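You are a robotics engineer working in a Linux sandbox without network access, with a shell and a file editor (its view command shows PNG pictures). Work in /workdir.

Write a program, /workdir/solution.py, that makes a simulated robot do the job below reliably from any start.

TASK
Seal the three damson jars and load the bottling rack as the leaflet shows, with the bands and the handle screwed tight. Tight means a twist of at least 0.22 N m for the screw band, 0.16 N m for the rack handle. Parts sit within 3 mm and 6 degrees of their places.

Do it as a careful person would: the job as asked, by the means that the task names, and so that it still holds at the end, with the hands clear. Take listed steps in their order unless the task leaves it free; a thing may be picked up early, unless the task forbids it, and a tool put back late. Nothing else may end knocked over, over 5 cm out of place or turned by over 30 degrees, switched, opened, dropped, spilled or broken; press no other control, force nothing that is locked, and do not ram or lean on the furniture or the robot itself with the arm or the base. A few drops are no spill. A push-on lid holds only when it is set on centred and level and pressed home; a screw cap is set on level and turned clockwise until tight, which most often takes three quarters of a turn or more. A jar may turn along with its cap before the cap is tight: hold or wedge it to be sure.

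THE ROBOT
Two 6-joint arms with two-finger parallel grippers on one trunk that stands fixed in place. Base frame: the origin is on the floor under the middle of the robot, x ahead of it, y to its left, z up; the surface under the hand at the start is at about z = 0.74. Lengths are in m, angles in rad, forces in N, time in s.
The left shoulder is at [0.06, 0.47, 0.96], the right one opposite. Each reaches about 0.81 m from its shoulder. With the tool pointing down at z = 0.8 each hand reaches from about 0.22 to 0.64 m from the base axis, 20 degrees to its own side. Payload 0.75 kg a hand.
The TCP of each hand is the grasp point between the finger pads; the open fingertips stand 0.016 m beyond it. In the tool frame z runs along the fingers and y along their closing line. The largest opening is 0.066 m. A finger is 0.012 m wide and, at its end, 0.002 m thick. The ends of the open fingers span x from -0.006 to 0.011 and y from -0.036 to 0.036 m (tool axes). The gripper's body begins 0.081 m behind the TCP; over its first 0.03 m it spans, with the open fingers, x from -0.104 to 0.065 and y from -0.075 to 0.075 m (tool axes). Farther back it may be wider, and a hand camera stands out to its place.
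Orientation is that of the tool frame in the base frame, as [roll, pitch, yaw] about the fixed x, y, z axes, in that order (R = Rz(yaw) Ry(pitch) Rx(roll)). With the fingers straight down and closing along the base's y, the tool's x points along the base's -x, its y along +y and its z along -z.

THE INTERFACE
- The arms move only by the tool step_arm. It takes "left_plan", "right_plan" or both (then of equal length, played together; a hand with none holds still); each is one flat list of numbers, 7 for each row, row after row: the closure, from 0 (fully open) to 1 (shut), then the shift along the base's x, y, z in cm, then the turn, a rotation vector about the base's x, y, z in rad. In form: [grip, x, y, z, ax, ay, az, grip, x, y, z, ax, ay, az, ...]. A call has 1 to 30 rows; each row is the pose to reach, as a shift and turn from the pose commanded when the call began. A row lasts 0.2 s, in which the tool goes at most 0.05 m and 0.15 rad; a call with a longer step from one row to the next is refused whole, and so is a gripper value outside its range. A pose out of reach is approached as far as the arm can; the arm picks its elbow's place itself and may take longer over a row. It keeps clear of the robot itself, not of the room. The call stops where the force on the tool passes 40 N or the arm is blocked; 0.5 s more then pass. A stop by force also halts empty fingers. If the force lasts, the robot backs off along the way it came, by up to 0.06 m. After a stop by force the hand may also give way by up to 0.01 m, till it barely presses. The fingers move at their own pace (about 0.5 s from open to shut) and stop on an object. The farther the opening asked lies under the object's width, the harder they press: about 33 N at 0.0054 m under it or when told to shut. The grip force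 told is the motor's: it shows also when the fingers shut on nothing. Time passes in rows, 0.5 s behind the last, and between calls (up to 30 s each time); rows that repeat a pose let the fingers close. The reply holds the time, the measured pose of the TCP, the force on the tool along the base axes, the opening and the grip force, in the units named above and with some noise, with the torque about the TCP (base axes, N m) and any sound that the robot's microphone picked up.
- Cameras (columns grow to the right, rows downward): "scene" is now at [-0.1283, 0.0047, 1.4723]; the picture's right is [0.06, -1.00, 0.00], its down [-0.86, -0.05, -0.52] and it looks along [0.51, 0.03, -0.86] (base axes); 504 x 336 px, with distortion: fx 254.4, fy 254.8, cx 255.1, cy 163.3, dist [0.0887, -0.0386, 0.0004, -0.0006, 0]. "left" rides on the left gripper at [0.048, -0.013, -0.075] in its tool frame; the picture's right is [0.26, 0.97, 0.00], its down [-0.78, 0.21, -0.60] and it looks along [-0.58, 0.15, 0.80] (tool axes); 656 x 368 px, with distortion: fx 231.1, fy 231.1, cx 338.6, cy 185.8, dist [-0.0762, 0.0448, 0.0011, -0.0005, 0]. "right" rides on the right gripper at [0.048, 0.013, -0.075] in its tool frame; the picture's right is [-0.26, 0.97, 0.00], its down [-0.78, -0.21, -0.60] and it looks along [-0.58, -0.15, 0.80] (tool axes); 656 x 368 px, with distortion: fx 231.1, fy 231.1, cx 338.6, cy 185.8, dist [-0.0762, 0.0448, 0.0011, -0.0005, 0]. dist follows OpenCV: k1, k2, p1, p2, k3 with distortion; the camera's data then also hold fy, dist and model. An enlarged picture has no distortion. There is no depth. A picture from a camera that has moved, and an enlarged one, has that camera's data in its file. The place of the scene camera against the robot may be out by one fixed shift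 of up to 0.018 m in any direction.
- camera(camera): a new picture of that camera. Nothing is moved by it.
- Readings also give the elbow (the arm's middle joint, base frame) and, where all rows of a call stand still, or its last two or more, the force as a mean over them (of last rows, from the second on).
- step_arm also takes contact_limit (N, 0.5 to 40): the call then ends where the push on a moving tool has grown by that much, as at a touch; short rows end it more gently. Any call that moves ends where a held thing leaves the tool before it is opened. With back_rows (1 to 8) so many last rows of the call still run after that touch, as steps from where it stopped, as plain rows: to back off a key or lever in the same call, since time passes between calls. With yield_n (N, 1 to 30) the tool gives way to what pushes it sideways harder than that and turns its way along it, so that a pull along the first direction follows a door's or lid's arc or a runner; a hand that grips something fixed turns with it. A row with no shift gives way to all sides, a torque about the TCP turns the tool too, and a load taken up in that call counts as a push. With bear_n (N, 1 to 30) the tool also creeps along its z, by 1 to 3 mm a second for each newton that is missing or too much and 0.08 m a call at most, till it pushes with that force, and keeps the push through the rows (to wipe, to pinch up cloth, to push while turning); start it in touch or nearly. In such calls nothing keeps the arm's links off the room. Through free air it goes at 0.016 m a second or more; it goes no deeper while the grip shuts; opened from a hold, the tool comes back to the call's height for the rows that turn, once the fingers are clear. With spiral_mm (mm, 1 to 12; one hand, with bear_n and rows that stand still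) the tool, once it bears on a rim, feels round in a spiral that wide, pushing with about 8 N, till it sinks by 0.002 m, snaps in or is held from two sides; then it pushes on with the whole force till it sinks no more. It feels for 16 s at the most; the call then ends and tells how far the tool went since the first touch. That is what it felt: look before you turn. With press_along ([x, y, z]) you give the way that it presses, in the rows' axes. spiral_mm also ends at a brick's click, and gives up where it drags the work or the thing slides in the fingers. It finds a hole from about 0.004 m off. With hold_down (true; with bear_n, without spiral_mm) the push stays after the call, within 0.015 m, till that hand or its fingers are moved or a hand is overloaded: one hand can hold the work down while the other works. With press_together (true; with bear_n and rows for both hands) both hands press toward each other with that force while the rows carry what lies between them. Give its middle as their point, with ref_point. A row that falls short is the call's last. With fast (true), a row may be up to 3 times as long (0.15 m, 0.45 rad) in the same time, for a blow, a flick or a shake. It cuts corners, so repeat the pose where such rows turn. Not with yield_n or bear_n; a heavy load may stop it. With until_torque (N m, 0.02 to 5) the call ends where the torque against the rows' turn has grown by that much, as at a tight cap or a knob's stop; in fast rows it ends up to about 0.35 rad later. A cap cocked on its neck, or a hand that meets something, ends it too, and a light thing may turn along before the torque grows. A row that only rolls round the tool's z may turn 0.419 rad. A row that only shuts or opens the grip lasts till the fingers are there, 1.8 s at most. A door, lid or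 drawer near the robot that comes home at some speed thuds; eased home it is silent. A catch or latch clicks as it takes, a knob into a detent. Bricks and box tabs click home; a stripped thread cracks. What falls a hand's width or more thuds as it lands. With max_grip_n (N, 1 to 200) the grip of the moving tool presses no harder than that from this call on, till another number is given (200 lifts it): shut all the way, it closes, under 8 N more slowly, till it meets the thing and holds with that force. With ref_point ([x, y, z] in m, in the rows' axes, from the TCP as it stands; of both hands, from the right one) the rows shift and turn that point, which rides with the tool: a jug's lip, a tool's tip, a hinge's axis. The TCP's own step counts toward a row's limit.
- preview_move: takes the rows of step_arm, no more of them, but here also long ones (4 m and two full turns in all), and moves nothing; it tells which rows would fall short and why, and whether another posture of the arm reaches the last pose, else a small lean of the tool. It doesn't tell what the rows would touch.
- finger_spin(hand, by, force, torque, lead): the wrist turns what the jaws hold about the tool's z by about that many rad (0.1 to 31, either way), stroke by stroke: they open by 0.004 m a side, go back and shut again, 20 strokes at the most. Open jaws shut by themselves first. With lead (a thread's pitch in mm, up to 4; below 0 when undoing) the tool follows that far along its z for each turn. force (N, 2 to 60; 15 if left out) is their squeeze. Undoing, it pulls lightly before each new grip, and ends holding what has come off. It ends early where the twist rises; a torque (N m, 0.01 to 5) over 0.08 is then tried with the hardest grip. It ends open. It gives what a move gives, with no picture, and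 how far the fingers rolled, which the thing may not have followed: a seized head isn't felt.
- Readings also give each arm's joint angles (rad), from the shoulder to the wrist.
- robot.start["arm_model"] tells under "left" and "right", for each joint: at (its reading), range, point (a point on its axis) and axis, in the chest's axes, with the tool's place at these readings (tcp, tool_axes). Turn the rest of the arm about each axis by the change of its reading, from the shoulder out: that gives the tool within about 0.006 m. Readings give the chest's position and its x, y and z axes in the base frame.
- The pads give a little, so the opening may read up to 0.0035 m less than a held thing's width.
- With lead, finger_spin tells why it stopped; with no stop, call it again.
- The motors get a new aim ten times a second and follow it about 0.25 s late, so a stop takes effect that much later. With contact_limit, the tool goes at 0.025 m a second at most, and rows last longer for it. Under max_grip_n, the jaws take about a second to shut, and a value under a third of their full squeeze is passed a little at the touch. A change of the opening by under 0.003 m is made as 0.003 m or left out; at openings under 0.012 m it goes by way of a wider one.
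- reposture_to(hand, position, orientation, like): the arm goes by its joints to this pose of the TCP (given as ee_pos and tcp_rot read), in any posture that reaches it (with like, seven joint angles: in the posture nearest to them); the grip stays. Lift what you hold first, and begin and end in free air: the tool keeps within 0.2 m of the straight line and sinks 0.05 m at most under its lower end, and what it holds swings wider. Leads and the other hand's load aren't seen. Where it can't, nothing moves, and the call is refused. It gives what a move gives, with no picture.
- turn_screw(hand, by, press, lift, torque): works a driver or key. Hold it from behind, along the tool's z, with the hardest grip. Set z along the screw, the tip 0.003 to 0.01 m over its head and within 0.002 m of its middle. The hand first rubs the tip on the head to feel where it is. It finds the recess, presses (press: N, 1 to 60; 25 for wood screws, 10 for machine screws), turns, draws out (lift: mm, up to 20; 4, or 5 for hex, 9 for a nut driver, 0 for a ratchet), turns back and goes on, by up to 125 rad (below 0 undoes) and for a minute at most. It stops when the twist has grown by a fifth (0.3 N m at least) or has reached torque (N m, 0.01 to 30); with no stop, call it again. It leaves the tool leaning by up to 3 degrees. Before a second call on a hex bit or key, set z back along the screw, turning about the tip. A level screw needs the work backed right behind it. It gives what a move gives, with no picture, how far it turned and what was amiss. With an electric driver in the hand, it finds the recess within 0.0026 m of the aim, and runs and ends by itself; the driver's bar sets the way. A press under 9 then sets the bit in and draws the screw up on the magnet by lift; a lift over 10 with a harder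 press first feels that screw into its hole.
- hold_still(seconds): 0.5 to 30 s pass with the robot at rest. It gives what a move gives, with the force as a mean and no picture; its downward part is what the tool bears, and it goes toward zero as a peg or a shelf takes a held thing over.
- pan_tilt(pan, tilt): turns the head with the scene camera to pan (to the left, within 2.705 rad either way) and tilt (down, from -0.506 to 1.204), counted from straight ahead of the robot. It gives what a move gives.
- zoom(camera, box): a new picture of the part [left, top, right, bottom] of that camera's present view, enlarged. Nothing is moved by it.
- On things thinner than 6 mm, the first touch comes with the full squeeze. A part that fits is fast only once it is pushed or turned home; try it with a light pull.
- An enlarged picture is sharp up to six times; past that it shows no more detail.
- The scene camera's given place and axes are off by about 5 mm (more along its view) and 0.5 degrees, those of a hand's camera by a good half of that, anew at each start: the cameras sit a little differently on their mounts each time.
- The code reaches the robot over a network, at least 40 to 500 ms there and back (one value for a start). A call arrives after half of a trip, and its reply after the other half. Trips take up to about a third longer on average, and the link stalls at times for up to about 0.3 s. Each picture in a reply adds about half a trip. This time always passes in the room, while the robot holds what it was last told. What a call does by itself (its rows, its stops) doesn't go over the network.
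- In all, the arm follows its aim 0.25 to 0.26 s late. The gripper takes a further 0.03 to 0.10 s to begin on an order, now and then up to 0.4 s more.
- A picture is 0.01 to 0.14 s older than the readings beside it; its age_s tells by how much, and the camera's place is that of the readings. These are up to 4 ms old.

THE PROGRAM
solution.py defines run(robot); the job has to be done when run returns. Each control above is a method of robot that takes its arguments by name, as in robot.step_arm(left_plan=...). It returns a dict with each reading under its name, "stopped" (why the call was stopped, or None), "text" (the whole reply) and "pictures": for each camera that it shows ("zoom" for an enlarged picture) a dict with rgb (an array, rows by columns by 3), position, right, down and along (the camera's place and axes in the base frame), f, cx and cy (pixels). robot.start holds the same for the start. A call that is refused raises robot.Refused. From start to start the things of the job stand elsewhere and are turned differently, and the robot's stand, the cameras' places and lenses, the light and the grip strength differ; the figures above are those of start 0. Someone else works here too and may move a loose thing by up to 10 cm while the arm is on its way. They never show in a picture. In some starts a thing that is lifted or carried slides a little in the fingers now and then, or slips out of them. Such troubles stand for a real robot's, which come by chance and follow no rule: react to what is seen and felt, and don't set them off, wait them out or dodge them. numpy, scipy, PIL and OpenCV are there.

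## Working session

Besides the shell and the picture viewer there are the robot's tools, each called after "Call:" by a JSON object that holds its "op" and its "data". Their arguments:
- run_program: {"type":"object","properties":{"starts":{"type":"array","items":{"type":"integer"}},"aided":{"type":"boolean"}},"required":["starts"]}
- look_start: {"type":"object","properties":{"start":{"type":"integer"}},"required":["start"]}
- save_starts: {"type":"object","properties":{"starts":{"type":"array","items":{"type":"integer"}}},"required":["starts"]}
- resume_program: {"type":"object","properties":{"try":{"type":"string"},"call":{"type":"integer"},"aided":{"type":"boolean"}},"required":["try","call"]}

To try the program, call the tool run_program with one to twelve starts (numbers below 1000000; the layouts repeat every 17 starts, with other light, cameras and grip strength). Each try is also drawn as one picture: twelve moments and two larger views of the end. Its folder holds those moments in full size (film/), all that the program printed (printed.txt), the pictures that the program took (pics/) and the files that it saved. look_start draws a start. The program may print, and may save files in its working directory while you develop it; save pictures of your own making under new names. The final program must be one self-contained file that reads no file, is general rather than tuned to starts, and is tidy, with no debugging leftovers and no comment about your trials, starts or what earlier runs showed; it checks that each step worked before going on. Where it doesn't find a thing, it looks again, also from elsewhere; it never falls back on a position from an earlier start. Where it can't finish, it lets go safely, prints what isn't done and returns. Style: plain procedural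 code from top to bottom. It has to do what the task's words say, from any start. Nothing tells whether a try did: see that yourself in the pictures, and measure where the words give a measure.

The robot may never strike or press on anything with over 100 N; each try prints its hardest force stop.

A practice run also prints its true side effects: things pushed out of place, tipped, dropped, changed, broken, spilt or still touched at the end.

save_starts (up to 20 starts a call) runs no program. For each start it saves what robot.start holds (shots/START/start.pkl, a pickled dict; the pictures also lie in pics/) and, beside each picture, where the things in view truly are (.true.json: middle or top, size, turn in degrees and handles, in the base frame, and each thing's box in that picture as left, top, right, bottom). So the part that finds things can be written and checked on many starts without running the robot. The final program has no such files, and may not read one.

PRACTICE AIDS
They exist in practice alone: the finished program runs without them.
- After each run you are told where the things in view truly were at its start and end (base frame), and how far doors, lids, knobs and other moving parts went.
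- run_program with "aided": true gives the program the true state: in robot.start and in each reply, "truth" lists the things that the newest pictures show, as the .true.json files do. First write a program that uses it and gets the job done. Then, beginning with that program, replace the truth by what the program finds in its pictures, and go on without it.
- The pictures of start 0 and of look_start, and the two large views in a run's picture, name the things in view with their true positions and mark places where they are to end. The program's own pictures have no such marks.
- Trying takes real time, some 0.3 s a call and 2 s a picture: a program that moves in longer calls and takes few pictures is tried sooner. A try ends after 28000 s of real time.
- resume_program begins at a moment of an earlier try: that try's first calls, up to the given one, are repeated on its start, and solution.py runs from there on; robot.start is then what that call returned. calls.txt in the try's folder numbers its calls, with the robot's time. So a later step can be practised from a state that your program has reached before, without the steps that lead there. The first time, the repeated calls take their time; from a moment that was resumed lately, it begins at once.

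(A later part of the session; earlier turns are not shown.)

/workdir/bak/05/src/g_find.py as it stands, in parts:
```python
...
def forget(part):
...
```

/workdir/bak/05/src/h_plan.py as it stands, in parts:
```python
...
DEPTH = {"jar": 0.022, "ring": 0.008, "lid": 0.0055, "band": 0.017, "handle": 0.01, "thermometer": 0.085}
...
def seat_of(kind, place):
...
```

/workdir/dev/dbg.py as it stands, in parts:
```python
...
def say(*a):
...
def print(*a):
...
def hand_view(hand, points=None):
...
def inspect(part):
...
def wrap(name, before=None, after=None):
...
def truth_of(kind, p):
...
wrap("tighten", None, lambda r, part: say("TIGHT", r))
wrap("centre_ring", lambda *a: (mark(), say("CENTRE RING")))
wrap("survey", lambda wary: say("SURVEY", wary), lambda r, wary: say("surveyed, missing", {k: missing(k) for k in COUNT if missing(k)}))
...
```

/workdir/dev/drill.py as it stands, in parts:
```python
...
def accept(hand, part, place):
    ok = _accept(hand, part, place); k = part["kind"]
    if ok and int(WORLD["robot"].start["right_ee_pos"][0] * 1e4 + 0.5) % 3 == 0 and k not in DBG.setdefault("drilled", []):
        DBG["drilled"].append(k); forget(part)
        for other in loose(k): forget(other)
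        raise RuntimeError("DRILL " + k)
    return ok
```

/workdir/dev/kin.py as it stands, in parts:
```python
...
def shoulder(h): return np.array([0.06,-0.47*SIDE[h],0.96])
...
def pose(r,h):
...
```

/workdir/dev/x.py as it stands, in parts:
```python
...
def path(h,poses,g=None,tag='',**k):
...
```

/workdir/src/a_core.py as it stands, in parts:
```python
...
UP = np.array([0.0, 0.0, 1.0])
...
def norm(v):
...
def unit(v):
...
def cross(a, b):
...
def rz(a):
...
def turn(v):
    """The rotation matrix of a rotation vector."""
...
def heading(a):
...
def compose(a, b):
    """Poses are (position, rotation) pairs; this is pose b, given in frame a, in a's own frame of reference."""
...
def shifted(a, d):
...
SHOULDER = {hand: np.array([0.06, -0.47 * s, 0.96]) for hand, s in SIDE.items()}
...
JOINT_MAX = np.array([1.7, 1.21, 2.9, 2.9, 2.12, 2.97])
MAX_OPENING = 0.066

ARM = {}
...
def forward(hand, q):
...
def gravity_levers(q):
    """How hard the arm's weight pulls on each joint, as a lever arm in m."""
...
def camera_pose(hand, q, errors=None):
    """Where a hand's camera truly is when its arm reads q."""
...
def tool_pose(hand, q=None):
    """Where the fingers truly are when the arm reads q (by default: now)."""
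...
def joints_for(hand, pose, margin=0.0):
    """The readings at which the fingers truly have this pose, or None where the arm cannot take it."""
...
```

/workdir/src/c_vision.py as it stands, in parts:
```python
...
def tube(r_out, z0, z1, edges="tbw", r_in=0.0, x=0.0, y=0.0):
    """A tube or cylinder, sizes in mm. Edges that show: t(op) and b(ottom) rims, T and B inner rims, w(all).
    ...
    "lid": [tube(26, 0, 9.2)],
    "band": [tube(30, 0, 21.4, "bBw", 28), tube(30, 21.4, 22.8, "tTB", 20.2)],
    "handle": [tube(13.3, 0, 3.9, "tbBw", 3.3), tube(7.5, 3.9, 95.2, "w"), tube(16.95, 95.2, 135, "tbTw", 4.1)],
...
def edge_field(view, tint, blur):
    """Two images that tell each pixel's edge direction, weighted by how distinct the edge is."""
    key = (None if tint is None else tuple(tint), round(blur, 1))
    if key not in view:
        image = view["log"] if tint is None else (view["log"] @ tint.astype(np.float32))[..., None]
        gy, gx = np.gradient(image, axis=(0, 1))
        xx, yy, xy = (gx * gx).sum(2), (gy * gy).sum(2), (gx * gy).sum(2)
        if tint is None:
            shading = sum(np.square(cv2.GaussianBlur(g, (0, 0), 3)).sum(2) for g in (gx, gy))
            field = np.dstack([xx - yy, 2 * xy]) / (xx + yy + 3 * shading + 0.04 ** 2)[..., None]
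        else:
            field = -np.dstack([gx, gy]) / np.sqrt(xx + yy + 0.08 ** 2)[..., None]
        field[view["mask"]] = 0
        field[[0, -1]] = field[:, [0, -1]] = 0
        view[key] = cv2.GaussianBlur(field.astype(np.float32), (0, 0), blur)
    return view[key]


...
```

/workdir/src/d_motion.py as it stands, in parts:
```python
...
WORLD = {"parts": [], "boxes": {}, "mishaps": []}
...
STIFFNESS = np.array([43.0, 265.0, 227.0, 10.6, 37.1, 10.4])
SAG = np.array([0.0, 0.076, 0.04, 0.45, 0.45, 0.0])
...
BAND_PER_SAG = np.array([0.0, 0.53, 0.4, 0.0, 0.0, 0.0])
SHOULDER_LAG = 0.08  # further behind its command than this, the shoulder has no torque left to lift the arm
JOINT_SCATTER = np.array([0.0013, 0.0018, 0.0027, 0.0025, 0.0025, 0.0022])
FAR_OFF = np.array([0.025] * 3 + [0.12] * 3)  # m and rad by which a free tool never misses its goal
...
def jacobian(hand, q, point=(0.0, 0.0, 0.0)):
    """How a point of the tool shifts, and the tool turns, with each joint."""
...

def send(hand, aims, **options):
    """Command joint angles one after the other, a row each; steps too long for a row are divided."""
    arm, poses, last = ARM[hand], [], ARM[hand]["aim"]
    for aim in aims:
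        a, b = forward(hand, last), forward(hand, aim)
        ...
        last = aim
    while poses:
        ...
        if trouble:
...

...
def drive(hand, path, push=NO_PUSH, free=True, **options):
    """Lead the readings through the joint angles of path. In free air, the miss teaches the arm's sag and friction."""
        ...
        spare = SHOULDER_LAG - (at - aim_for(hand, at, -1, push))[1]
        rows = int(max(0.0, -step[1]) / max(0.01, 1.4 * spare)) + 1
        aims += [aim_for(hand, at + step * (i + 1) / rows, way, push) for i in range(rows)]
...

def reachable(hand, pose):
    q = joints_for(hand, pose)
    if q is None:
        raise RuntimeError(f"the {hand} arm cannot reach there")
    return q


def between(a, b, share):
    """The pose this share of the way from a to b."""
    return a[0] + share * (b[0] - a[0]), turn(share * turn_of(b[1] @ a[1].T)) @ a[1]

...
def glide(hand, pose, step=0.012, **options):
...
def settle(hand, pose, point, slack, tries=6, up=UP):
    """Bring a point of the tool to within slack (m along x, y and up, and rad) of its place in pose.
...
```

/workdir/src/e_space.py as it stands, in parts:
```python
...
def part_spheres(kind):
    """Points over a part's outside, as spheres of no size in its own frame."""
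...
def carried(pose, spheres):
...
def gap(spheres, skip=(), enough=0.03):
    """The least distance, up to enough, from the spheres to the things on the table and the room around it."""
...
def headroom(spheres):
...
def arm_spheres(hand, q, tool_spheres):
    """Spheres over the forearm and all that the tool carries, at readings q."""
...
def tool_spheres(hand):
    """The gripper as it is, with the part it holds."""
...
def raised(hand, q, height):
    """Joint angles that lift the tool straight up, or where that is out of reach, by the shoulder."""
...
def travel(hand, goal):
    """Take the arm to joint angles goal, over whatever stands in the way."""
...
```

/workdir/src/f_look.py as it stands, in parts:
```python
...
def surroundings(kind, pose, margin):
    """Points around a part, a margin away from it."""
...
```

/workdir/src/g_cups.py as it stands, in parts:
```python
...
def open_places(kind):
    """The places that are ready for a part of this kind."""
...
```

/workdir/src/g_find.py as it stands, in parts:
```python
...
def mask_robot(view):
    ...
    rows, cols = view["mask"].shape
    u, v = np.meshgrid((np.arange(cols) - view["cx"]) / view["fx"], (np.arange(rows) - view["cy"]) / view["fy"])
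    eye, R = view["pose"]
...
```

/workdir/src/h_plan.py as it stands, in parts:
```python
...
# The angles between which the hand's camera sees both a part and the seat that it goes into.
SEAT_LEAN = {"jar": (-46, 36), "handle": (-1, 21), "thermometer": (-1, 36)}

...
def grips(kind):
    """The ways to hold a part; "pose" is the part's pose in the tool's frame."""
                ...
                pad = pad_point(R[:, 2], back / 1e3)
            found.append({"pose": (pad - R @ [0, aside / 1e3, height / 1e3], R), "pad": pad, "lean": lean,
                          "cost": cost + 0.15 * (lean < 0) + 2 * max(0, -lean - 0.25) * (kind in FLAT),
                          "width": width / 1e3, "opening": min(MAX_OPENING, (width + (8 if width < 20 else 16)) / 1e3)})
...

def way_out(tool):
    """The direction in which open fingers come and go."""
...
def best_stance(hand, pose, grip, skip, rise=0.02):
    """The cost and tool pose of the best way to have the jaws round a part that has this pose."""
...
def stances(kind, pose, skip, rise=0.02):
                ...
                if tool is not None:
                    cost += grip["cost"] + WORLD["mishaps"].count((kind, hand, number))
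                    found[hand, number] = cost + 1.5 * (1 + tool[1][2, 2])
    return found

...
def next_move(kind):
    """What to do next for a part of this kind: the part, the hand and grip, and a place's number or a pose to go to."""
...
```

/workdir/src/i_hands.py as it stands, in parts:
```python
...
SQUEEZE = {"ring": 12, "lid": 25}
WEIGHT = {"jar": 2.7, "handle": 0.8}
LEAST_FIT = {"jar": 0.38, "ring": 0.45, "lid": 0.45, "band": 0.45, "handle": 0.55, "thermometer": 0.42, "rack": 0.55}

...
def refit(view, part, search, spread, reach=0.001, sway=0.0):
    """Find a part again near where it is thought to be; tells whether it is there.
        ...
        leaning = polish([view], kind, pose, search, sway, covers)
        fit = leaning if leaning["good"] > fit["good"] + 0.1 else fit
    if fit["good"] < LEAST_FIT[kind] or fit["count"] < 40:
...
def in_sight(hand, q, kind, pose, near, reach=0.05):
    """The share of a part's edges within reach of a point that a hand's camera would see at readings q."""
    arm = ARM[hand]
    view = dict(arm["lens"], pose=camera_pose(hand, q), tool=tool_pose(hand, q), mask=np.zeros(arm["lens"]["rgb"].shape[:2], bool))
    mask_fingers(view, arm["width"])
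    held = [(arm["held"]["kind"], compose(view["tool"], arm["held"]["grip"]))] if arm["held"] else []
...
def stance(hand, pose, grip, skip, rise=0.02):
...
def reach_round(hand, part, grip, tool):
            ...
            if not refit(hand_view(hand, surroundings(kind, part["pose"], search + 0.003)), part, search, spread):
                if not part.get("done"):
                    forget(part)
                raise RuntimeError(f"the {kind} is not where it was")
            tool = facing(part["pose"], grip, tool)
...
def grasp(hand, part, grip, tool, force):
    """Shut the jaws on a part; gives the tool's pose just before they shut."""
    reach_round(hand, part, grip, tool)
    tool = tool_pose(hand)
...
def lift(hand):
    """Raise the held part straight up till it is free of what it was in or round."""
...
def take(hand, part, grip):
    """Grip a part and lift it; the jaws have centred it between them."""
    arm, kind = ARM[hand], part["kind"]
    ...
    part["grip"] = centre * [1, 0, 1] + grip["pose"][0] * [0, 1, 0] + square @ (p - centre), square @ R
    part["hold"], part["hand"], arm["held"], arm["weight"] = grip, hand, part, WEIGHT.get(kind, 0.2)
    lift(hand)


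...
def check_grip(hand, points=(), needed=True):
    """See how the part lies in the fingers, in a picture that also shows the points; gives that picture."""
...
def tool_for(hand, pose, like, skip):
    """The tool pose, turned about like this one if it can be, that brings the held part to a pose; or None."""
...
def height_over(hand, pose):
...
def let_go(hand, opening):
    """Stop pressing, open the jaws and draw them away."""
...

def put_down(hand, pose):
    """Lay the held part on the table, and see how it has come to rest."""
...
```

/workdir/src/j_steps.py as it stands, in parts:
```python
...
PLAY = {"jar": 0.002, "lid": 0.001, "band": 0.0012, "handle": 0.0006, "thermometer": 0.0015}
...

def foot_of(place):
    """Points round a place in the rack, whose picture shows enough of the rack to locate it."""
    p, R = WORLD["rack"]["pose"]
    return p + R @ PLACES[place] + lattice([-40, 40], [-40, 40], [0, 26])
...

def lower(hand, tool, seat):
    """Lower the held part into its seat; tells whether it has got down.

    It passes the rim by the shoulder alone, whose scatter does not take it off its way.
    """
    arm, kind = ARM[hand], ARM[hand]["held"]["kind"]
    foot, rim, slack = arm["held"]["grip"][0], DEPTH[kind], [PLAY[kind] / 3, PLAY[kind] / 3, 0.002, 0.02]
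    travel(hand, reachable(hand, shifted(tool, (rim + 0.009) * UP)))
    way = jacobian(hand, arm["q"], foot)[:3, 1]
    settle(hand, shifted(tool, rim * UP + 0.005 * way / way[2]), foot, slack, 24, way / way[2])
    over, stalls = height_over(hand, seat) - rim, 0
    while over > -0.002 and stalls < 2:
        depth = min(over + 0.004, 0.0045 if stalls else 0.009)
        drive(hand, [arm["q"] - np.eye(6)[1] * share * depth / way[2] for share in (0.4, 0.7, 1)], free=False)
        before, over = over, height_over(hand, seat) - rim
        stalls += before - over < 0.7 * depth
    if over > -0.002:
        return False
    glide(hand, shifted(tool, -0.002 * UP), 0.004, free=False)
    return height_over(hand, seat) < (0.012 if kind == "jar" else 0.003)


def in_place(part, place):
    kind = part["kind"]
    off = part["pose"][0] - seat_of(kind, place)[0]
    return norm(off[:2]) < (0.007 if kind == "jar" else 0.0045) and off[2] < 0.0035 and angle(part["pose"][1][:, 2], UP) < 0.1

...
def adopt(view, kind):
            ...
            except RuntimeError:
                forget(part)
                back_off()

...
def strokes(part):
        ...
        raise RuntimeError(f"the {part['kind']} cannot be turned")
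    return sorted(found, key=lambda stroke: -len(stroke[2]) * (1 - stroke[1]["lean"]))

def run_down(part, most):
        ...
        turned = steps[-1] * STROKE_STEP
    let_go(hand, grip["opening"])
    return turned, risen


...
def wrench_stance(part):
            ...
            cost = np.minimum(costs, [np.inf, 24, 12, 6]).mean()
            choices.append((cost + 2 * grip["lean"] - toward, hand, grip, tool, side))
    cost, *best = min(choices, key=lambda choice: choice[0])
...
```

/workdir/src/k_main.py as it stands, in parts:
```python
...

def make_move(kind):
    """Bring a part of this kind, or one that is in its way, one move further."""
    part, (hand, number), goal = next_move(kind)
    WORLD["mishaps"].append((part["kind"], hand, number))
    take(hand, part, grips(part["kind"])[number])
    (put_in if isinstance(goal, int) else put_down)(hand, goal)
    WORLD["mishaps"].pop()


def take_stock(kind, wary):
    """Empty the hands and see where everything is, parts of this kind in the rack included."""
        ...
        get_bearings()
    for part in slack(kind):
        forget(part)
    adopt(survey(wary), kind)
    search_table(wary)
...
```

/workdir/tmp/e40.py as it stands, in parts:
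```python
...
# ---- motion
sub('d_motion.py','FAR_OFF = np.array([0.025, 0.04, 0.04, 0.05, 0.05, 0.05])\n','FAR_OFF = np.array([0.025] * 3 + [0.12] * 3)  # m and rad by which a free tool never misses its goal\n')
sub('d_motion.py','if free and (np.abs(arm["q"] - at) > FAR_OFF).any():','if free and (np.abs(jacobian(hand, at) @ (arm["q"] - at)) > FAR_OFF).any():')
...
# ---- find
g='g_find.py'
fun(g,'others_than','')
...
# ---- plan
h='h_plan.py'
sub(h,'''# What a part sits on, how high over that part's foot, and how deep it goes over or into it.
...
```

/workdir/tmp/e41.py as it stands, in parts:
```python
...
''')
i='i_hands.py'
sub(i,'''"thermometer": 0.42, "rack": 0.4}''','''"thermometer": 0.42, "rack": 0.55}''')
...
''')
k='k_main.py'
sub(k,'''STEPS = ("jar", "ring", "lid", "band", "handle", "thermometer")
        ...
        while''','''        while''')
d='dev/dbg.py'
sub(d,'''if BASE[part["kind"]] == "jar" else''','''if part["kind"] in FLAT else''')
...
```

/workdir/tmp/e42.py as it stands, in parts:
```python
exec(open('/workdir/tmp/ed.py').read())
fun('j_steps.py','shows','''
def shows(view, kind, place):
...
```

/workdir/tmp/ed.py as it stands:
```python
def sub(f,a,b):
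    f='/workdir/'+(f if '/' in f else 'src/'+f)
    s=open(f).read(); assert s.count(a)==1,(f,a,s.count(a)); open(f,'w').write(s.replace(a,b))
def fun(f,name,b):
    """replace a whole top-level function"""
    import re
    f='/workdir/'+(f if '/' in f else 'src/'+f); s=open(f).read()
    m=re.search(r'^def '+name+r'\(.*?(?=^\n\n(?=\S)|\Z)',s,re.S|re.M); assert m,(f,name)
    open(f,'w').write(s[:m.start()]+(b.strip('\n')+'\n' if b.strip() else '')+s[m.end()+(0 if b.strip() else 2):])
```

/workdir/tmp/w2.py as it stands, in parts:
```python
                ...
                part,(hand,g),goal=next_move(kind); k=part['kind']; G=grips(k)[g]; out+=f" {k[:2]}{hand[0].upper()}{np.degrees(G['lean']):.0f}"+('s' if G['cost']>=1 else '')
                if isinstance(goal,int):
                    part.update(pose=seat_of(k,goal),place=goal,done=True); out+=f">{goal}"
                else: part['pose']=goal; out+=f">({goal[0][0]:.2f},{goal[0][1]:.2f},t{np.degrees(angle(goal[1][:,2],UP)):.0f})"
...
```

```bash
cd /workdir && python3 tmp/s9.py ring 036_start1{24,25,29,32,33,34,35} | cut -c1-150; python3 tmp/s9.py lid 036_start1{24,25,29,32,33,34,35} | cut -c1-150; grep -h "SITS" runs/036_start1{24,25,29,32,33,34,35}/debug.txt | grep "ring\|lid \[" | cut -d' ' -f2-12 | cut -c1-60 | sort | head -60
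```

```text
124 40 ring on jar steep 56 dist 181 g 0.62 base-held [-0.4 -0.  -0.2] byrack-held [ 1.6  3.2 -0.5] rack n 104 ez held 0.4 base 0.3
124 46 ring on jar steep 63 dist 160 g 0.51 base-held [-0.4  1.4  0.8] byrack-held [-1.3  0.1  0.9] rack n 340 ez held -0.5 base 0.3
124 50 ring on jar steep 45 dist 159 g 0.55 base-held [-0.2 -0.6 -0. ] byrack-held [ 0.6  0.4 -2.5] rack n 93 ez held 0.4 base 0.4
125 42 ring on jar steep 66 dist 174 g 0.54 base-held [ 0.6  0.2 -0.9] byrack-held [ 0.6  1.1 -0.9] rack n 253 ez held 1.5 base 0.6
125 46 ring on jar steep 55 dist 184 g 0.48 base-held [-0.1 -0.4  0.1] byrack-held [-1.3 -0.4  0.6] rack n 168 ez held 0.6 base 0.7
125 56 ring on jar steep 56 dist 183 g 0.46 base-held [-0.1 -0.4  0.6] byrack-held [ 0.1 -0.8  0. ] rack n 100 ez held 0.4 base 1.0
129 38 ring on jar steep 72 dist 168 g 0.53 base-held [0.1 0.2 0.6] byrack-held [-0.  -0.1  0.4] rack n 181 ez held 0.4 base 1.0
129 42 ring on jar steep 64 dist 162 g 0.51 base-held [-1.2  0.9 -0.2] byrack-held [-2.1  1.1 -0.5] rack n 296 ez held 1.2 base 1.0
129 46 ring on jar steep 55 dist 141 g 0.58 base-held [-3.8 -0.6  2.2] byrack-held [-3.1 -0.4  1.4] rack n 76 ez held -1.6 base 0.6
132 44 ring on jar steep 69 dist 163 g 0.53 base-held [0.4 1.8 0. ] byrack-held [0.  2.8 0. ] rack n 266 ez held -0.1 base -0.1
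132 48 ring on jar steep 54 dist 154 g 0.53 base-held [-1.1  0.4  0.8] byrack-held [-1.1  2.   0.4] rack n 277 ez held -0.2 base 0.6
132 52 ring on jar steep 72 dist 167 g 0.55 base-held [ 0.5 -0.1 -0.2] byrack-held [ 2.4  0.1 -1. ] rack n 235 ez held 1.4 base 1.1
133 40 ring on jar steep 52 dist 159 g 0.51 base-held [-1.8  0.3  1.5] byrack-held [-1.6  2.2  1. ] rack n 153 ez held -0.8 base 0.7
133 44 ring on jar steep 72 dist 171 g 0.52 base-held [ 1.2 -0.2 -0.2] byrack-held [ 0.3  0.6 -0.1] rack n 311 ez held 0.4 base 0.3
133 48 ring on jar steep 55 dist 157 g 0.56 base-held [-1.1 -0.9  0.7] byrack-held [-0.1 -1.1  0.2] rack n 213 ez held -0.1 base 0.6
134 38 ring on jar steep 65 dist 184 g 0.55 base-held [ 1.  -0.2 -0.5] byrack-held [ 1.9 -2.  -0.9] rack n 169 ez held 0.8 base 0.3
134 42 ring on jar steep 70 dist 170 g 0.49 base-held [-0.1 -1.3  0.3] byrack-held [-0.  -0.2  0.5] rack n 341 ez held 0.7 base 1.0
134 50 ring on jar steep 62 dist 190 g 0.53 base-held [-1.8  3.2  3.7] byrack-held [-2.   3.1  3.6] rack n 205 ez held -2.6 base 1.2
135 38 ring on jar steep 56 dist 181 g 0.34 base-held [ 0.4 -0.5 -0.5] byrack-held [ 0.2  1.6 -1.6] rack n 82 ez held 0.1 base -0.4
135 42 ring on jar steep 69 dist 166 g 0.39 base-held [ 0.6 -0.1  0.5] byrack-held [-0.8  0.3  0.9] rack n 301 ez held 0.2 base 0.7
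135 46 ring on jar steep 54 dist 165 g 0.33 base-held [ 3.3  0.8 -3.2] byrack-held [ 2.2 -1.5 -3.6] rack n 118 ez held -0.3 base -3.4
124 54 lid on ring steep 50 dist 140 g 0.59 base-held [ 0.9 -0.5  0.8] byrack-held [-0.2 -1.3  0.3] rack n 184 ez held -0.2 base 0.6
124 59 lid on ring steep 48 dist 142 g 0.66 base-held [ 0.3 -0.3  1.6] byrack-held [-0.5  1.7  0.5] rack n 177 ez held 0.6 base 2.2
124 68 lid on ring steep 56 dist 149 g 0.63 base-held [ 0.9 -0.8  0.7] byrack-held [ 0.8 -1.  -0.6] rack n 194 ez held 0.5 base 1.2
125 60 lid on ring steep 48 dist 155 g 0.57 base-held [ 1.2  0.2 -0.1] byrack-held [ 1.5  0.9 -1.1] rack n 92 ez held 0.6 base 0.5
125 65 lid on ring steep 56 dist 149 g 0.63 base-held [0.3 0.2 0.8] byrack-held [-0.9  1.7  0.7] rack n 255 ez held 0.1 base 0.9
125 70 lid on ring steep 48 dist 150 g 0.61 base-held [0.2 0.4 0.8] byrack-held [-0.2 -1.4 -0.8] rack n 207 ez held 0.3 base 1.0
129 52 lid on ring steep 39 dist 129 g 0.64 base-held [ 0.3  0.2 -0.1] byrack-held [-0.4  1.2 -1.1] rack n 74 ez held 1.0 base 0.8
129 57 lid on ring steep 50 dist 143 g 0.53 base-held [0.6 0.2 0.9] byrack-held [-0.   0.6  0.2] rack n 269 ez held 0.7 base 1.6
129 62 lid on ring steep 63 dist 162 g 0.62 base-held [ 0.3 -0.3  0.1] byrack-held [ 0.2 -0.7 -0.8] rack n 252 ez held 0.7 base 0.8
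132 56 lid on ring steep 51 dist 134 g 0.60 base-held [ 0.3 -0.1  0.3] byrack-held [ 0.3  0.8 -0.6] rack n 189 ez held -0.2 base 0.1
132 61 lid on ring steep 47 dist 146 g 0.60 base-held [ 1.  -0.3  0.1] byrack-held [ 1.3  0.8 -1. ] rack n 180 ez held 0.3 base 0.3
132 66 lid on ring steep 60 dist 146 g 0.64 base-held [ 0.8  0.3 -0.6] byrack-held [ 0.1  1.3 -1.7] rack n 192 ez held 0.7 base 0.1
133 52 lid on ring steep 57 dist 148 g 0.73 base-held [0.3 0.5 1.7] byrack-held [-1.6  0.2  1.2] rack n 197 ez held -0.3 base 1.4
133 57 lid on ring steep 46 dist 132 g 0.64 base-held [ 0.9 -0.   0.3] byrack-held [-0.4 -0.5  0.2] rack n 158 ez held 0.1 base 0.3
133 66 lid on ring steep 46 dist 157 g 0.61 base-held [1.4 0.  0.3] byrack-held [ 1.2  2.  -0.2] rack n 100 ez held 0.4 base 0.8
134 54 lid on ring steep 57 dist 155 g 0.57 base-held [0.6 0.9 0. ] byrack-held [-0.7 -0.3  0.7] rack n 219 ez held 1.0 base 1.0
134 59 lid on ring steep 59 dist 131 g 0.69 base-held [ 0.6 -0.1  0.7] byrack-held [ 0.8 -1.1  0.5] rack n 281 ez held 0.5 base 1.2
134 64 lid on ring steep 55 dist 158 g 0.64 base-held [ 0.7  1.2 -0.2] byrack-held [ 0.9  0.6 -2.1] rack n 172 ez held 1.8 base 1.6
135 50 lid on ring steep 51 dist 155 g 0.61 base-held [ 0.8  0.5 -0.8] byrack-held [-0.1 -0.8  0.7] rack n 59 ez held 0.2 base -0.6
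135 56 lid on ring steep 58 dist 165 g 0.57 base-held [-0.3  0.4  1.7] byrack-held [-1.7 -0.2  0.9] rack n 213 ez held 1.0 base 2.7
135 61 lid on ring steep 55 dist 160 g 0.60 base-held [-0.7  0.   1.3] byrack-held [0.1 0.4 0. ] rack n 236 ez held 0.0 base 1.4
SITS False ring [-1.1  0.6  4.4] tilt 9.0 ring:[319,
SITS False ring [-1.3 -5.2  1.8] tilt 0.1 ring:[438, 80,
SITS False ring [0.4 1.5 4.1] tilt 9.0 ring:[367, 98, 833]
SITS True lid [  1.6   2.1 -14.9] tilt
SITS True lid [  1.8   1.2 -10.4] tilt
SITS True lid [ 0.8 -0.4  1. ] tilt 0.3
SITS True lid [ 1.  -1.8  1. ] tilt
SITS True lid [ 1.2 -0.1  1.5] tilt 0.4 lid:[468,
SITS True lid [ 1.3  1.9 -0.1] tilt 0.3 lid:[389,
SITS True lid [ 1.4 -1.   1.3] tilt 0.6
SITS True lid [ 1.4 -1.1 -0.1] tilt 0.2 lid:[440, 80,
SITS True lid [ 1.7 -1.6  0.3] tilt 0.8 lid:[321,
SITS True lid [ 1.8 -0.9  0.2] tilt 0.4 lid:[369,
SITS True lid [-0.2 -0.7  0.9] tilt 0.4 lid:[374, 27,
SITS True lid [-0.3  1.5  0. ] tilt 0.9
SITS True lid [0.1 0.4 1.1] tilt 0.7 lid:[377, 177, 836]
SITS True lid [0.3 2.  2.2] tilt 0.2 lid:[332, 171,
SITS True lid [0.4 0.  0.7] tilt 0.3 lid:[417, 91,
SITS True lid [0.5 2.3 0.7] tilt 0.4 lid:[441, -20, 836]
SITS True lid [0.9 2.  0.5] tilt 0.3 lid:[367, 99,
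SITS True lid [0.9 2.  0.7] tilt 0.7 lid:[275, 72,
SITS True lid [1.  0.  0.3] tilt 0.5 lid:[532,
SITS True lid [1.  2.1 0.8] tilt 0.4 lid:[325, 77,
SITS True lid [1.1 1.7 0.8] tilt 0.7 lid:[426, 93, 836]
SITS True ring [ 0.  -0.3  1.4] tilt 0.5
SITS True ring [ 0.2 -0.7  1. ] tilt 0.9
SITS True ring [ 0.4 -1.2  0.2] tilt 0.3 ring:[373,
SITS True ring [ 0.4 -1.5  1.6] tilt 0.5 ring:[335,
SITS True ring [ 0.9 -0.7  1. ] tilt 0.9
SITS True ring [ 1.1 -0.2 -0.4] tilt 0.2 ring:[448, -59,
SITS True ring [ 1.2  0.8 -0.3] tilt 1.3 ring:[418,
SITS True ring [ 1.5 -1.2  0.2] tilt 0.4 ring:[532,
SITS True ring [ 2.4 -1.3  1.6] tilt 0.3 ring:[377,
SITS True ring [-0.4  1.7  1.1] tilt 0.7 ring:[441,
SITS True ring [-0.4 -0.8  0.5] tilt 0.1 ring:[466, 40,
SITS True ring [-0.6  1.5  0.8] tilt 1.3 ring:[273,
SITS True ring [-0.9  0.6  0.1] tilt 0.1 ring:[415,
SITS True ring [-0.9  0.9  1.1] tilt 1.0 ring:[366,
SITS True ring [-1.1  0.8  1.6] tilt 0.1 ring:[425,
SITS True ring [-1.6  1.1  0.9] tilt 0.2 ring:[388,
SITS True ring [-1.6  1.6  1. ] tilt 0.7
SITS True ring [-1.6 -0.2  1.7] tilt 0.3 ring:[316, 147,
SITS True ring [0.3 0.9 0.4] tilt 1.1 ring:[439, 81, 829]
SITS True ring [0.7 0.4 1.1] tilt 1.0 ring:[318, 85, 829]
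SITS True ring [2.4 0.2 1.3] tilt 0.6 ring:[327, 75, 829]
```

```bash
cd /workdir && cat > tmp/e10.py <<'E'
exec(open('/workdir/tmp/ed.py').read())
sub('c_vision.py','''[tube(30, 0, 21.4, "bBw", 28), tube(30, 21.4, 22.8, "tTB", 20.2)]''',
 '''[tube(29.6, 0, 3.6, "bB", 28), tube(29.35, 3.6, 22.9, "tw", 28), tube(28.4, 21.6, 23.7, "TB", 20)]''')
sub('c_vision.py','''    if key not in view:
        image =''','''    if key not in view:
        for old in [old for old in view if isinstance(old, tuple)][:-3]:
            del view[old]
        image =''')
sub('g_find.py','''    u, v = np.meshgrid((np.arange(cols) - view["cx"]) / view["fx"], (np.arange(rows) - view["cy"]) / view["fy"])''',
'''    u, v = (np.arange(cols) - view["cx"]) / view["fx"], (np.arange(rows)[:, None] - view["cy"]) / view["fy"]''')
sub('d_motion.py','SHOULDER_LAG = 0.08 ','SHOULDER_LAG = 0.075 ')
sub('d_motion.py','max(0.01, 1.4 * spare)','max(0.006, 1.4 * spare)')
fun('d_motion.py','reachable','''
def reachable(hand, pose):
    """Joint angles for a pose; where that is just out of reach, the tool leans a little, its wrist towards the shoulder."""
    hinge = unit(cross(pose[1][:, 2], pose[0] - SHOULDER[hand]))
    for lean in (0.0, 0.012, 0.025, 0.04, 0.06, 0.09):
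        q = joints_for(hand, (pose[0], turn(lean * hinge) @ pose[1]), -OVERRUN)
        if q is not None:
            return q
    raise RuntimeError(f"the {hand} arm cannot reach there")
''')
sub('a_core.py','''MAX_OPENING = 0.066
''','''OVERRUN = np.array([0.05, 0.01, 0.02, 0.05, 0.04, 0.05])  # how far a move that is under way may pass them
MAX_OPENING = 0.066
''')
sub('d_motion.py','''def send(hand, aims''','''def shoulder_load(hand, q, weight):
    """How far (rad) the shoulder sags under the arm and a weight (N) in the hand."""
    return SAG[1] * gravity_levers(q)[1] + weight * norm((forward(hand, q)[0] - SHOULDER[hand])[:2]) / STIFFNESS[1]


def send(hand, aims''')
sub('d_motion.py','''JOINT_SCATTER =''','''EASY_LOAD, HARD_LOAD = 0.032, 0.035  # the shoulder's sag at which it lifts with ease, and at which it may not lift at all
JOINT_SCATTER =''')
# planning
sub('h_plan.py','''SEAT_LEAN = {"jar": (-46, 36), "handle": (-1, 21), "thermometer": (-1, 36)}''',
'''SEAT_LEAN = {"jar": (-46, 36), "lid": (-46, 46), "band": (-46, 46), "handle": (-1, 21), "thermometer": (-1, 36)}
WEIGHT = {"jar": 2.7, "ring": 0.2, "lid": 0.2, "band": 0.2, "handle": 0.8, "thermometer": 0.2}''')
sub('i_hands.py','''WEIGHT = {"jar": 2.7, "handle": 0.8}
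''','')
sub('h_plan.py','''            found.append({"pose": (pad - R @ [0, aside / 1e3, height / 1e3], R), "pad": pad, "lean": lean,
''','''            found.append({"pose": (pad - R @ [0, aside / 1e3, height / 1e3], R), "pad": pad, "lean": lean, "number": len(found),
''')
sub('h_plan.py','''                    cost += grip["cost"] + WORLD["mishaps"].count((kind, hand, number))
''','''                    cost += grip["cost"] + WORLD["mishaps"].count((kind, hand, number))
                    cost += 400 * max(0.0, shoulder_load(hand, joints_for(hand, tool), WEIGHT[kind]) - EASY_LOAD)
''')
# hands
sub('i_hands.py','''        fit = leaning if leaning["good"] > fit["good"] + 0.1 else fit''',
'''        fit = leaning if leaning["good"] > fit["good"] + 0.1 and leaning["count"] > 0.6 * fit["count"] else fit''')
sub('i_hands.py','''                if not part.get("done"):
                    forget(part)
''','''                forget(part)
''')
sub('i_hands.py','''    """Grip a part and lift it; the jaws have centred it between them."""''','''    """Grip a part; the jaws have centred it between them."""''')
sub('i_hands.py','''WEIGHT.get(kind, 0.2)
    lift(hand)
''','''WEIGHT[kind]
''')
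fun('i_hands.py','put_down','''
def release(hand):
    """Lower the held part the last bit on to the table, let go and see how it has come to rest."""
    part, tool = ARM[hand]["held"], tool_pose(hand)
    drop = headroom(carried(compose(tool, part["grip"]), part_spheres(part["kind"]))) + 0.001
    glide(hand, shifted(tool, -drop * UP), 0.002, free=False)
    let_go(hand, part["hold"]["opening"])
    view = hand_view(hand, surroundings(part["kind"], part["pose"], 0.02))
    if not refit(view, part, 0.006, [0.005] * 3 + [0.08] * 3) and not inspect(part):
        forget(part)
        raise RuntimeError(f"the {part['kind']} has not stayed where it was put")


def put_down(hand, pose):
    """Lay the held part on the table."""
    part = ARM[hand]["held"]
    tool = stance(hand, pose, part["hold"], [part])
    travel(hand, raised(hand, reachable(hand, tool), 0.05))
    check_grip(hand, needed=False)
    tool = tool_for(hand, pose, tool, [part]) or tool
    glide(hand, shifted(tool, (0.008 - headroom(carried(compose(tool, part["grip"]), part_spheres(part["kind"])))) * UP))
    release(hand)


def draw_in(hand):
    """Draw a part that is too heavy to lift at this reach towards the shoulder and leave it there; tells whether it did."""
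    arm, tool, spheres, ways = ARM[hand], tool_pose(hand), tool_spheres(hand), []

    def load(q):
        return max(EASY_LOAD, shoulder_load(hand, q, arm["weight"]))

    if load(arm["q"]) < HARD_LOAD:
        return False
    room = min(0.008, gap(arm_spheres(hand, arm["q"], spheres)) - 0.0005)
    for veer in (0.0, 0.3, -0.3, 0.6, -0.6, 0.9, -0.9):
        way, inward = [arm["q"]], rz(veer) @ unit((SHOULDER[hand] - tool[0]) * [1, 1, 0])
        while load(way[-1]) > EASY_LOAD and len(way) < 60:
            q = joints_for(hand, shifted(tool, 0.002 * len(way) * inward + 0.004 * UP))
            if q is None or gap(arm_spheres(hand, q, spheres)) < room:
                break
            way.append(q)
        ways.append(way)
    way = min(ways, key=lambda way: load(way[-1]))
    if len(way) < 10:
        return False
    drive(hand, way[1:], free=False)
    release(hand)
    return True
''')
# steps
fun('j_steps.py','lower','''
def lower(hand, tool, seat):
    """Lower the held part into its seat; tells whether it has got down.

    It passes the rim by the shoulder alone, whose scatter does not take it off its way. A band that is over the lid may
    still catch on the ring, and is jiggled past it.
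    """
    arm, kind = ARM[hand], ARM[hand]["held"]["kind"]
    foot, rim, slack = arm["held"]["grip"][0], DEPTH[kind], [PLAY[kind] / 3, PLAY[kind] / 3, 0.002, 0.02]
    travel(hand, reachable(hand, shifted(tool, (rim + 0.009) * UP)))
    way = jacobian(hand, arm["q"], foot)[:3, 1]
    settle(hand, shifted(tool, rim * UP + 0.005 * way / way[2]), foot, slack, 24, way / way[2])
    passed = rim - (0.005 if kind == "band" else 0.002)
    over, stalls = height_over(hand, seat) - passed, 0
    while over > 0 and stalls < 2:
        depth = min(over + 0.002, 0.0045 if stalls else 0.009)
        drive(hand, [arm["q"] - np.eye(6)[1] * share * depth / way[2] for share in (0.4, 0.7, 1)], free=False)
        before, over = over, height_over(hand, seat) - passed
        stalls += before - over < 0.7 * depth
    for offset in [] if over > 0 else JIGGLES if kind == "band" else JIGGLES[:1]:
        glide(hand, shifted(tool, offset - 0.002 * UP), 0.004, free=False)
        if height_over(hand, seat) < (0.012 if kind == "jar" else 0.003):
            return True
    return False
''')
sub('j_steps.py','''

def foot_of''','''JIGGLES = [np.zeros(3)] + [0.0025 * heading(a) for a in np.arange(7) * 4 * np.pi / 7]


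def foot_of''')
sub('j_steps.py','''(0.007 if kind == "jar" else 0.0045) and''','''(0.007 if kind in ("jar", "ring", "band") else 0.0045) and''')
sub('j_steps.py','''    return sorted(found, key=lambda stroke: -len(stroke[2]) * (1 - stroke[1]["lean"]))''',
'''    return sorted(found, key=lambda stroke: -len(stroke[2]) * (1 - stroke[1]["lean"]) * 0.6 ** mishaps(part["kind"], *stroke[:2]))''')
sub('j_steps.py','''cost + 2 * grip["lean"] - toward,''','''cost + 2 * grip["lean"] - toward + mishaps(part["kind"], hand, grip),''')
sub('h_plan.py','''grip["cost"] + WORLD["mishaps"].count((kind, hand, number))''','''grip["cost"] + mishaps(kind, hand, grip)''')
sub('h_plan.py','''def way_out(tool):''','''def mishaps(kind, hand, grip):
    """How often this grip has been taken without the move ending well."""
    return WORLD["mishaps"].count((kind, hand, grip["number"]))


def way_out(tool):''')
sub('i_hands.py','''    """Shut the jaws on a part; gives the tool's pose just before they shut."""
''','''    """Shut the jaws on a part; gives the tool's pose just before they shut. The grip counts as a mishap till all is well."""
    WORLD["mishaps"].append((part["kind"], hand, grip["number"]))
''')
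sub('j_steps.py','''    let_go(hand, grip["opening"])
    return turned, risen''','''    let_go(hand, grip["opening"])
    WORLD["mishaps"].pop()
    return turned, risen''')
sub('j_steps.py','''    let_go(hand, grip["opening"])
    return hand if tight else None''','''    let_go(hand, grip["opening"])
    WORLD["mishaps"].pop()
    return hand if tight else None''')
fun('k_main.py','make_move','''
def make_move(kind):
    """Bring a part of this kind, or one that is in its way, one move further."""
    part, (hand, number), goal = next_move(kind)
    take(hand, part, grips(part["kind"])[number])
    if not draw_in(hand):
        lift(hand)
        (put_in if isinstance(goal, int) else put_down)(hand, goal)
    WORLD["mishaps"].pop()
''')
sub('k_main.py','''    for part in slack(kind):
        forget(part)
''','')
E
python3 tmp/e10.py && cat >> dev/dbg.py <<'E'
E
python3 - <<'E'
exec(open('/workdir/tmp/ed.py').read())
sub('dev/dbg.py','''wrap("centre_ring",''','''wrap("draw_in", lambda hand: ARM[hand]["weight"] > 1 and say("  load %.1f" % (1e3 * shoulder_load(hand, ARM[hand]["q"], ARM[hand]["weight"]))), lambda r, hand: r and say("DRAWN IN", tool_pose(hand)[0] * 1e3, truth_of("jar", tool_pose(hand)[0] - 0.06 * UP)))
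wrap("centre_ring",''')
sub('tmp/w2.py','''                if isinstance(goal,int):
''','''                if k=='jar':
                    out+='[%.1f'%(1e3*shoulder_load(hand,joints_for(hand,best_stance(hand,part['pose'],G,[part])[1]),2.7))+(' %.1f]'%(1e3*shoulder_load(hand,joints_for(hand,best_stance(hand,seat_of(k,goal),G,[part],0.037)[1]),2.7)) if isinstance(goal,int) else ']')
                if isinstance(goal,int):
''')
E
cat tmp/par.sh; (sh tmp/par.sh tmp/w2.py) 2>&1 | cut -c1-420
```

```text
export OMP_NUM_THREADS=1; f=$1; shift; (python3 $f 0 "$@" > tmp/o0 2>&1 & python3 $f 1 "$@" > tmp/o1 2>&1; wait); cat tmp/o0 tmp/o1
python3 -c "
import cv2,numpy as np
a,b=cv2.imread('tmp/p0.png'),cv2.imread('tmp/p1.png'); w=max(a.shape[1],b.shape[1]); cv2.imwrite('tmp/a.png',np.vstack([np.pad(x,((0,0),(0,w-x.shape[1]),(0,0))) for x in (a,b)]))"
L0: jaL24[27.1 32.0]>0 jaR24[34.6 29.4]>2 jaL0[20.2 28.8]>1 riR24>0 riR12>2 riR24>1 liR12>2 liR24>1 thR78>(0.32,-0.12,t78) liR24>0 baL24>0 baL12>2 baL0>1 haR45>(0.31,-0.22,t0) haR20>3 thR78>(0.33,-0.17,t78) thR35>3 88s
L3: thL136s>(0.46,0.37,t90) jaL35[26.0 34.1]>0 jaL24[31.8 32.7]>2 jaL12[27.8 29.5]>1 riR55>0 riR24>2 riR45>1 liL35>0 liR24>2 liR45>1 baL24>0 baL24>2 baL0>1 haR45>(0.39,-0.06,t0) haL20>3 thL90>(0.49,0.53,t78) thL35>3 70s
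L5: jaL24[35.6 29.7]>2 jaL0[23.4 28.8]>1 jaL0[18.4 25.9]>0 riR35>2 riR24>1 riR45>0 liL24>2 liR24>1 liL12>0 baL12>2 baL0>1 baL0>0 haR55>(0.39,-0.06,t0) haL20>3 thR70s>(0.35,-0.31,t78) thR35>3 68s
L7: jaL24[32.9 32.2]>1 jaL0[25.4 31.0]>2 jaL0[24.1 28.7]>0 riR35>1 riL24>2 riR35>0 liR35>1 liL24>2 liR35>0 baL12>1 baL0>2 baL0>0 haR90s>(0.33,-0.01,t88) haR55>(0.33,-0.02,t0) haL10>3 thR65>(0.33,-0.17,t78) thL35>3 59s
L10: jaL24[31.3 27.2]>0 jaL0[15.1 28.0]>2 jaL0[12.4 22.2]>1 riL12>0 riR24>2 riL35>1 liR45>0 liR24>2 liL12>1 baL12>0 baL0>2 baL0>1 haR55>(0.45,0.00,t0) haL20>3 thL65>(0.47,0.35,t78) thL35>3 57s
L13: jaL35[25.2 35.4]>0 jaL12[24.9 31.2]>1 jaL35[28.6 33.1]>2 riR12>0 riR24>1 riR0>2 liR24>0 liR35>1 liR0>2 baL35>0 baL12>1 baL45>2 haR-110>(0.42,-0.22,t88) haR-65>(0.33,-0.22,t0) haR10>3 thR70s>(0.35,-0.17,t78) thR35>3 62s
L2: jaL-45[38.8 32.4]>1 jaL12[21.1 30.5]>2 jaL0[21.7 27.9]>0 riR24>1 riR45>2 riR35>0 liR24>1 liR45>2 liR35>0 baL24>1 baL12>2 baL0>0 haR110s>(0.41,-0.21,t88) haR45>(0.37,-0.06,t0) haL20>3 thL128s>(0.49,0.37,t78) thL35>3 65s
L4: jaL0[9.6 28.2]>0 jaL0[30.9 27.6]>2 jaL0[26.7 21.2]>1 riL12>0 riR12>2 haL-65>(0.51,0.15,t88) riR35>1 liR35>0 liR12>2 liL12>1 baL0>0 baL0>2 baL0>1 haL55>(0.37,0.32,t0) haL0>3 thL110>(0.49,0.35,t78) thL35>3 85s
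L6: jaL35[34.4 32.2]>0 jaL24[27.6 31.7]>2 jaL0[24.6 29.3]>1 riR12>2 riR24>1 thR78>(0.60,-0.06,t90) riR35>0 liR35>0 liR12>2 liR24>1 baL24>0 baL12>2 baL0>1 haR55>(0.29,0.14,t0) haL10>3 thR-78>(0.33,-0.07,t78) thR35>3 90s
L9: jaL35[25.9 34.7]>0 jaL24[30.9 34.4]>2 jaL12[23.1 30.5]>1 riR35>0 riR12>2 riR24>1 liR35>0 liR12>2 liR35>1 baL24>0 baL24>2 baL12>1 haR90s>(0.35,-0.33,t88) haR55>(0.35,-0.24,t0) haR20>3 thR128s>(0.40,-0.29,t78) thR35>3 55s
L12: jaL35[18.3 35.0]>0 jaL12[21.5 31.7]>1 jaR24[35.2 24.8]>2 riR0>1 riR0>2 haR90>(0.60,-0.16,t88) thR65>(0.24,0.17,t78) riR0>0 liR24>0 liR12>1 liR0>2 baL24>0 baL12>1 baR12>2 haR-65>(0.27,-0.26,t0) haR10>3 thL78>(0.36,0.17,t78) thL35>3 107s
L14: baL45>(0.35,0.18,t0) jaL35[31.9 34.3]>0 jaL35[19.7 33.7]>2 jaL12[26.5 30.2]>1 riR35>0 riR12>2 riR35>1 liR12>2 liR35>1 haR-90>(0.35,-0.11,t88) liR35>0 baL24>0 baL24>2 baL12>1 haR45>(0.35,0.14,t0) haL20>3 thR128s>(0.35,-0.21,t78) thR35>3 56s
```

```bash
cd /workdir && cat > tmp/r6.py <<'E'
exec(open('/workdir/dev/data.py').read())
for f in (0,1):
  for l,b in pickle.load(open(f'tmp/worlds{f}.pkl','rb')).items():
    if l not in (2,5,12): continue
    a,w=pickle.loads(b); ARM.update(a); WORLD.clear(); WORLD.update(w,mishaps=[])
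    for n in range(5):
        if not open_places('jar'): break
        part,(hand,g),goal=next_move('jar'); G=grips('jar')[g]; tool=stance(hand,part['pose'],G,[part]); arm=ARM[hand]
        arm.update(q=joints_for(hand,tool),held=part,weight=2.7,width=0.053); part.update(hand=hand,grip=G['pose'],hold=G)
        def drive(hand,path,**k): print('   way',len(path),path[0],path[-1],shoulder_load(hand,path[-1],2.7)*1e3); ARM[hand]['q']=path[-1]
        def release(hand): part['pose']=shifted(compose(tool_pose(hand),part['grip']),-0.004*UP)
        print(l,hand,round(np.degrees(G['lean'])),part['pose'][0],round(1e3*shoulder_load(hand,arm['q'],2.7),1),'->',goal if isinstance(goal,int) else goal[0])
        if not draw_in(hand):
            if isinstance(goal,int): part.update(pose=seat_of('jar',goal),place=goal,done=True)
            else: part['pose']=goal
        part['hand']=None; arm.update(held=None,weight=0,width=0.066)
E
python3 tmp/r6.py; cat build.sh; awk 'length>130' src/*.py
```

```text
5 left 24 [0.55 0.06 0.74] 35.6 -> 2
   way 35 [ 0.68  0.86  1.03  0.06  0.83 -0.14] [ 0.6   0.67  1.4   0.12  0.66 -0.27] 31.9519259159964
5 left 24 [0.53 0.13 0.74] 32.0 -> 2
5 left 0 [0.45 0.52 0.74] 23.4 -> 1
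5 left 0 [0.32 0.3  0.74] 18.4 -> 0
2 left -45 [0.62 0.   0.74] 38.8 -> 1
   way 36 [ 0.74  1.07  0.78 -0.3   0.54 -2.73] [ 0.74  0.79  1.34 -0.58  0.28 -2.42] 34.347278120790996
2 left 35 [0.56 0.05 0.74] 35.5 -> 1
   way 50 [ 0.67  0.84  1.15  0.13  0.55 -0.2 ] [ 0.51  0.67  1.48  0.39  0.43 -0.58] 31.94756325831659
2 left 24 [0.57 0.15 0.74] 33.2 -> 1
2 left 12 [0.4  0.32 0.74] 21.1 -> 2
2 left 0 [0.42 0.5  0.74] 21.7 -> 0
12 left 35 [0.24 0.25 0.74] 18.3 -> 0
12 left 12 [0.43 0.35 0.74] 21.5 -> 1
12 right 24 [0.23 0.1  0.74] 35.2 -> 2
   way 27 [ 1.15  0.91  0.94  0.43  1.17 -1.35] [ 1.11  0.73  1.29  0.47  1.03 -1.47] 31.976681176723282
12 right 12 [0.23 0.05 0.74] 32.4 -> 2
#!/bin/sh
# ./build.sh            -> final solution.py
# [SNAP=file] ./build.sh dev [files] -> with logging (and an experiment's run())
cd /workdir
if [ "$1" = dev ]; then shift; cat src/[a-z]_*.py dev/dbg.py "$@" > solution.py; echo "run = guarded(run)" >> solution.py
  if [ -n "$SNAP" ]; then echo "SNAP = '$(base64 -w0 $SNAP)'" >> solution.py; python3 -c "import pickle,sys;print('resume at call',pickle.load(open('$SNAP','rb'))[2])"; else echo "SNAP = None" >> solution.py; fi
else cat src/[a-z]_*.py > solution.py; fi
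python3 -m py_compile solution.py && wc -l solution.py
    view = dict(arm["lens"], pose=camera_pose(hand, q), tool=tool_pose(hand, q), mask=np.zeros(arm["lens"]["rgb"].shape[:2], bool))
    return norm(off[:2]) < (0.007 if kind in ("jar", "ring", "band") else 0.0045) and off[2] < 0.0035 and angle(part["pose"][1][:, 2], UP) < 0.1
```

```bash
cd /workdir && python3 - <<'E'
exec(open('/workdir/tmp/ed.py').read())
sub('j_steps.py','''    off = part["pose"][0] - seat_of(kind, place)[0]
    return norm(off[:2]) < (0.007 if kind in ("jar", "ring", "band") else 0.0045) and off''','''    off, leeway = part["pose"][0] - seat_of(kind, place)[0], 0.007 if kind in ("jar", "ring", "band") else 0.0045
    return norm(off[:2]) < leeway and off''')
sub('i_hands.py','''    arm = ARM[hand]
    view = dict(arm["lens"], pose=camera_pose(hand, q), tool=tool_pose(hand, q), mask=np.zeros(arm["lens"]["rgb"].shape[:2], bool))
''','''    arm = ARM[hand]
    view = dict(arm["lens"], pose=camera_pose(hand, q), tool=tool_pose(hand, q))
''')
import pickle,glob
for f in sorted(glob.glob('shots/*/start.pkl'),key=lambda f:int(f.split('/')[1])%17):
    s=pickle.load(open(f,'rb')); n=int(f.split('/')[1]); print(n,n%17,s['right_ee_pos'],int(s['right_ee_pos'][0]*1e4+.5)%3)
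E
grep -n "def snap" -A3 dev/dbg.py
```

```text
1700 0 [0.3902, -0.2785, 1.0333] 2
17 0 [0.3888, -0.3229, 1.0209] 0
0 0 [0.3827, -0.2854, 1.0573] 2
18 1 [0.4285, -0.3818, 1.0719] 1
1 1 [0.3758, -0.307, 0.9824] 2
2 2 [0.3736, -0.1873, 1.0058] 1
19 2 [0.3592, -0.2142, 1.0619] 1
3 3 [0.3363, -0.1103, 1.0274] 0
20 3 [0.4009, -0.1188, 0.9691] 1
170003 3 [0.2787, -0.081, 1.0393] 0
21 4 [0.3335, -0.1186, 1.0312] 2
4 4 [0.333, -0.1206, 1.0448] 0
5 5 [0.2841, -0.0577, 1.0679] 0
850005 5 [0.3498, -0.0501, 0.9721] 0
22 5 [0.3458, -0.0754, 1.0193] 2
23 6 [0.3272, -0.1349, 1.0201] 2
6 6 [0.35, -0.2292, 1.0428] 2
24 7 [0.4248, -0.2843, 1.0144] 0
7 7 [0.3733, -0.1878, 0.9959] 1
8 8 [0.3935, -0.2936, 1.0179] 2
25 8 [0.408, -0.3588, 1.0196] 0
26 9 [0.4321, -0.3097, 1.0176] 1
9 9 [0.3494, -0.2305, 1.0596] 2
27 10 [0.3333, -0.1196, 1.0305] 0
10 10 [0.3297, -0.1292, 1.0435] 0
11 11 [0.3281, -0.1332, 1.0486] 2
28 11 [0.3783, -0.1772, 0.9706] 0
29 12 [0.314, -0.3706, 0.9916] 2
12 12 [0.3912, -0.3796, 0.9759] 0
13 13 [0.4109, -0.2814, 1.041] 2
30 13 [0.4502, -0.3153, 0.9951] 2
14 14 [0.3714, -0.192, 1.0039] 0
31 14 [0.3175, -0.1564, 1.0508] 1
15 15 [0.3702, -0.1961, 1.0346] 0
32 15 [0.3779, -0.1791, 0.9954] 2
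33 16 [0.3174, -0.1561, 1.052] 0
16 16 [0.3346, -0.1142, 1.0055] 1
57:def snap(name):
58-    arm = {h: dict(a, lens={k: (np.zeros(v.shape[:2] + (0,)) if k == "rgb" else v) for k, v in a["lens"].items() if k in ("rgb", "pose", "fx", "fy", "cx", "cy", "dist")}) for h, a in ARM.items()}
59-    pickle.dump((arm, {k: v for k, v in WORLD.items() if k != "robot"}, DBG["calls"]), open(f"snap_{name}.pkl", "wb")); say("snap", name)
60-def restore(robot):
```

Call:
{"op": "save_starts", "data": {"starts": [137,138,139,140,143,144,148,150]}}

```text
shots/137: start.pkl, pics/000_scene.true.json, pics/000_right.true.json, pics/000_left.true.json
shots/138: start.pkl, pics/000_scene.true.json, pics/000_right.true.json, pics/000_left.true.json
shots/139: start.pkl, pics/000_scene.true.json, pics/000_right.true.json, pics/000_left.true.json
shots/140: start.pkl, pics/000_scene.true.json, pics/000_right.true.json, pics/000_left.true.json
shots/143: start.pkl, pics/000_scene.true.json, pics/000_right.true.json, pics/000_left.true.json
shots/144: start.pkl, pics/000_scene.true.json, pics/000_right.true.json, pics/000_left.true.json
shots/148: start.pkl, pics/000_scene.true.json, pics/000_right.true.json, pics/000_left.true.json
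shots/150: start.pkl, pics/000_scene.true.json, pics/000_right.true.json, pics/000_left.true.json
```

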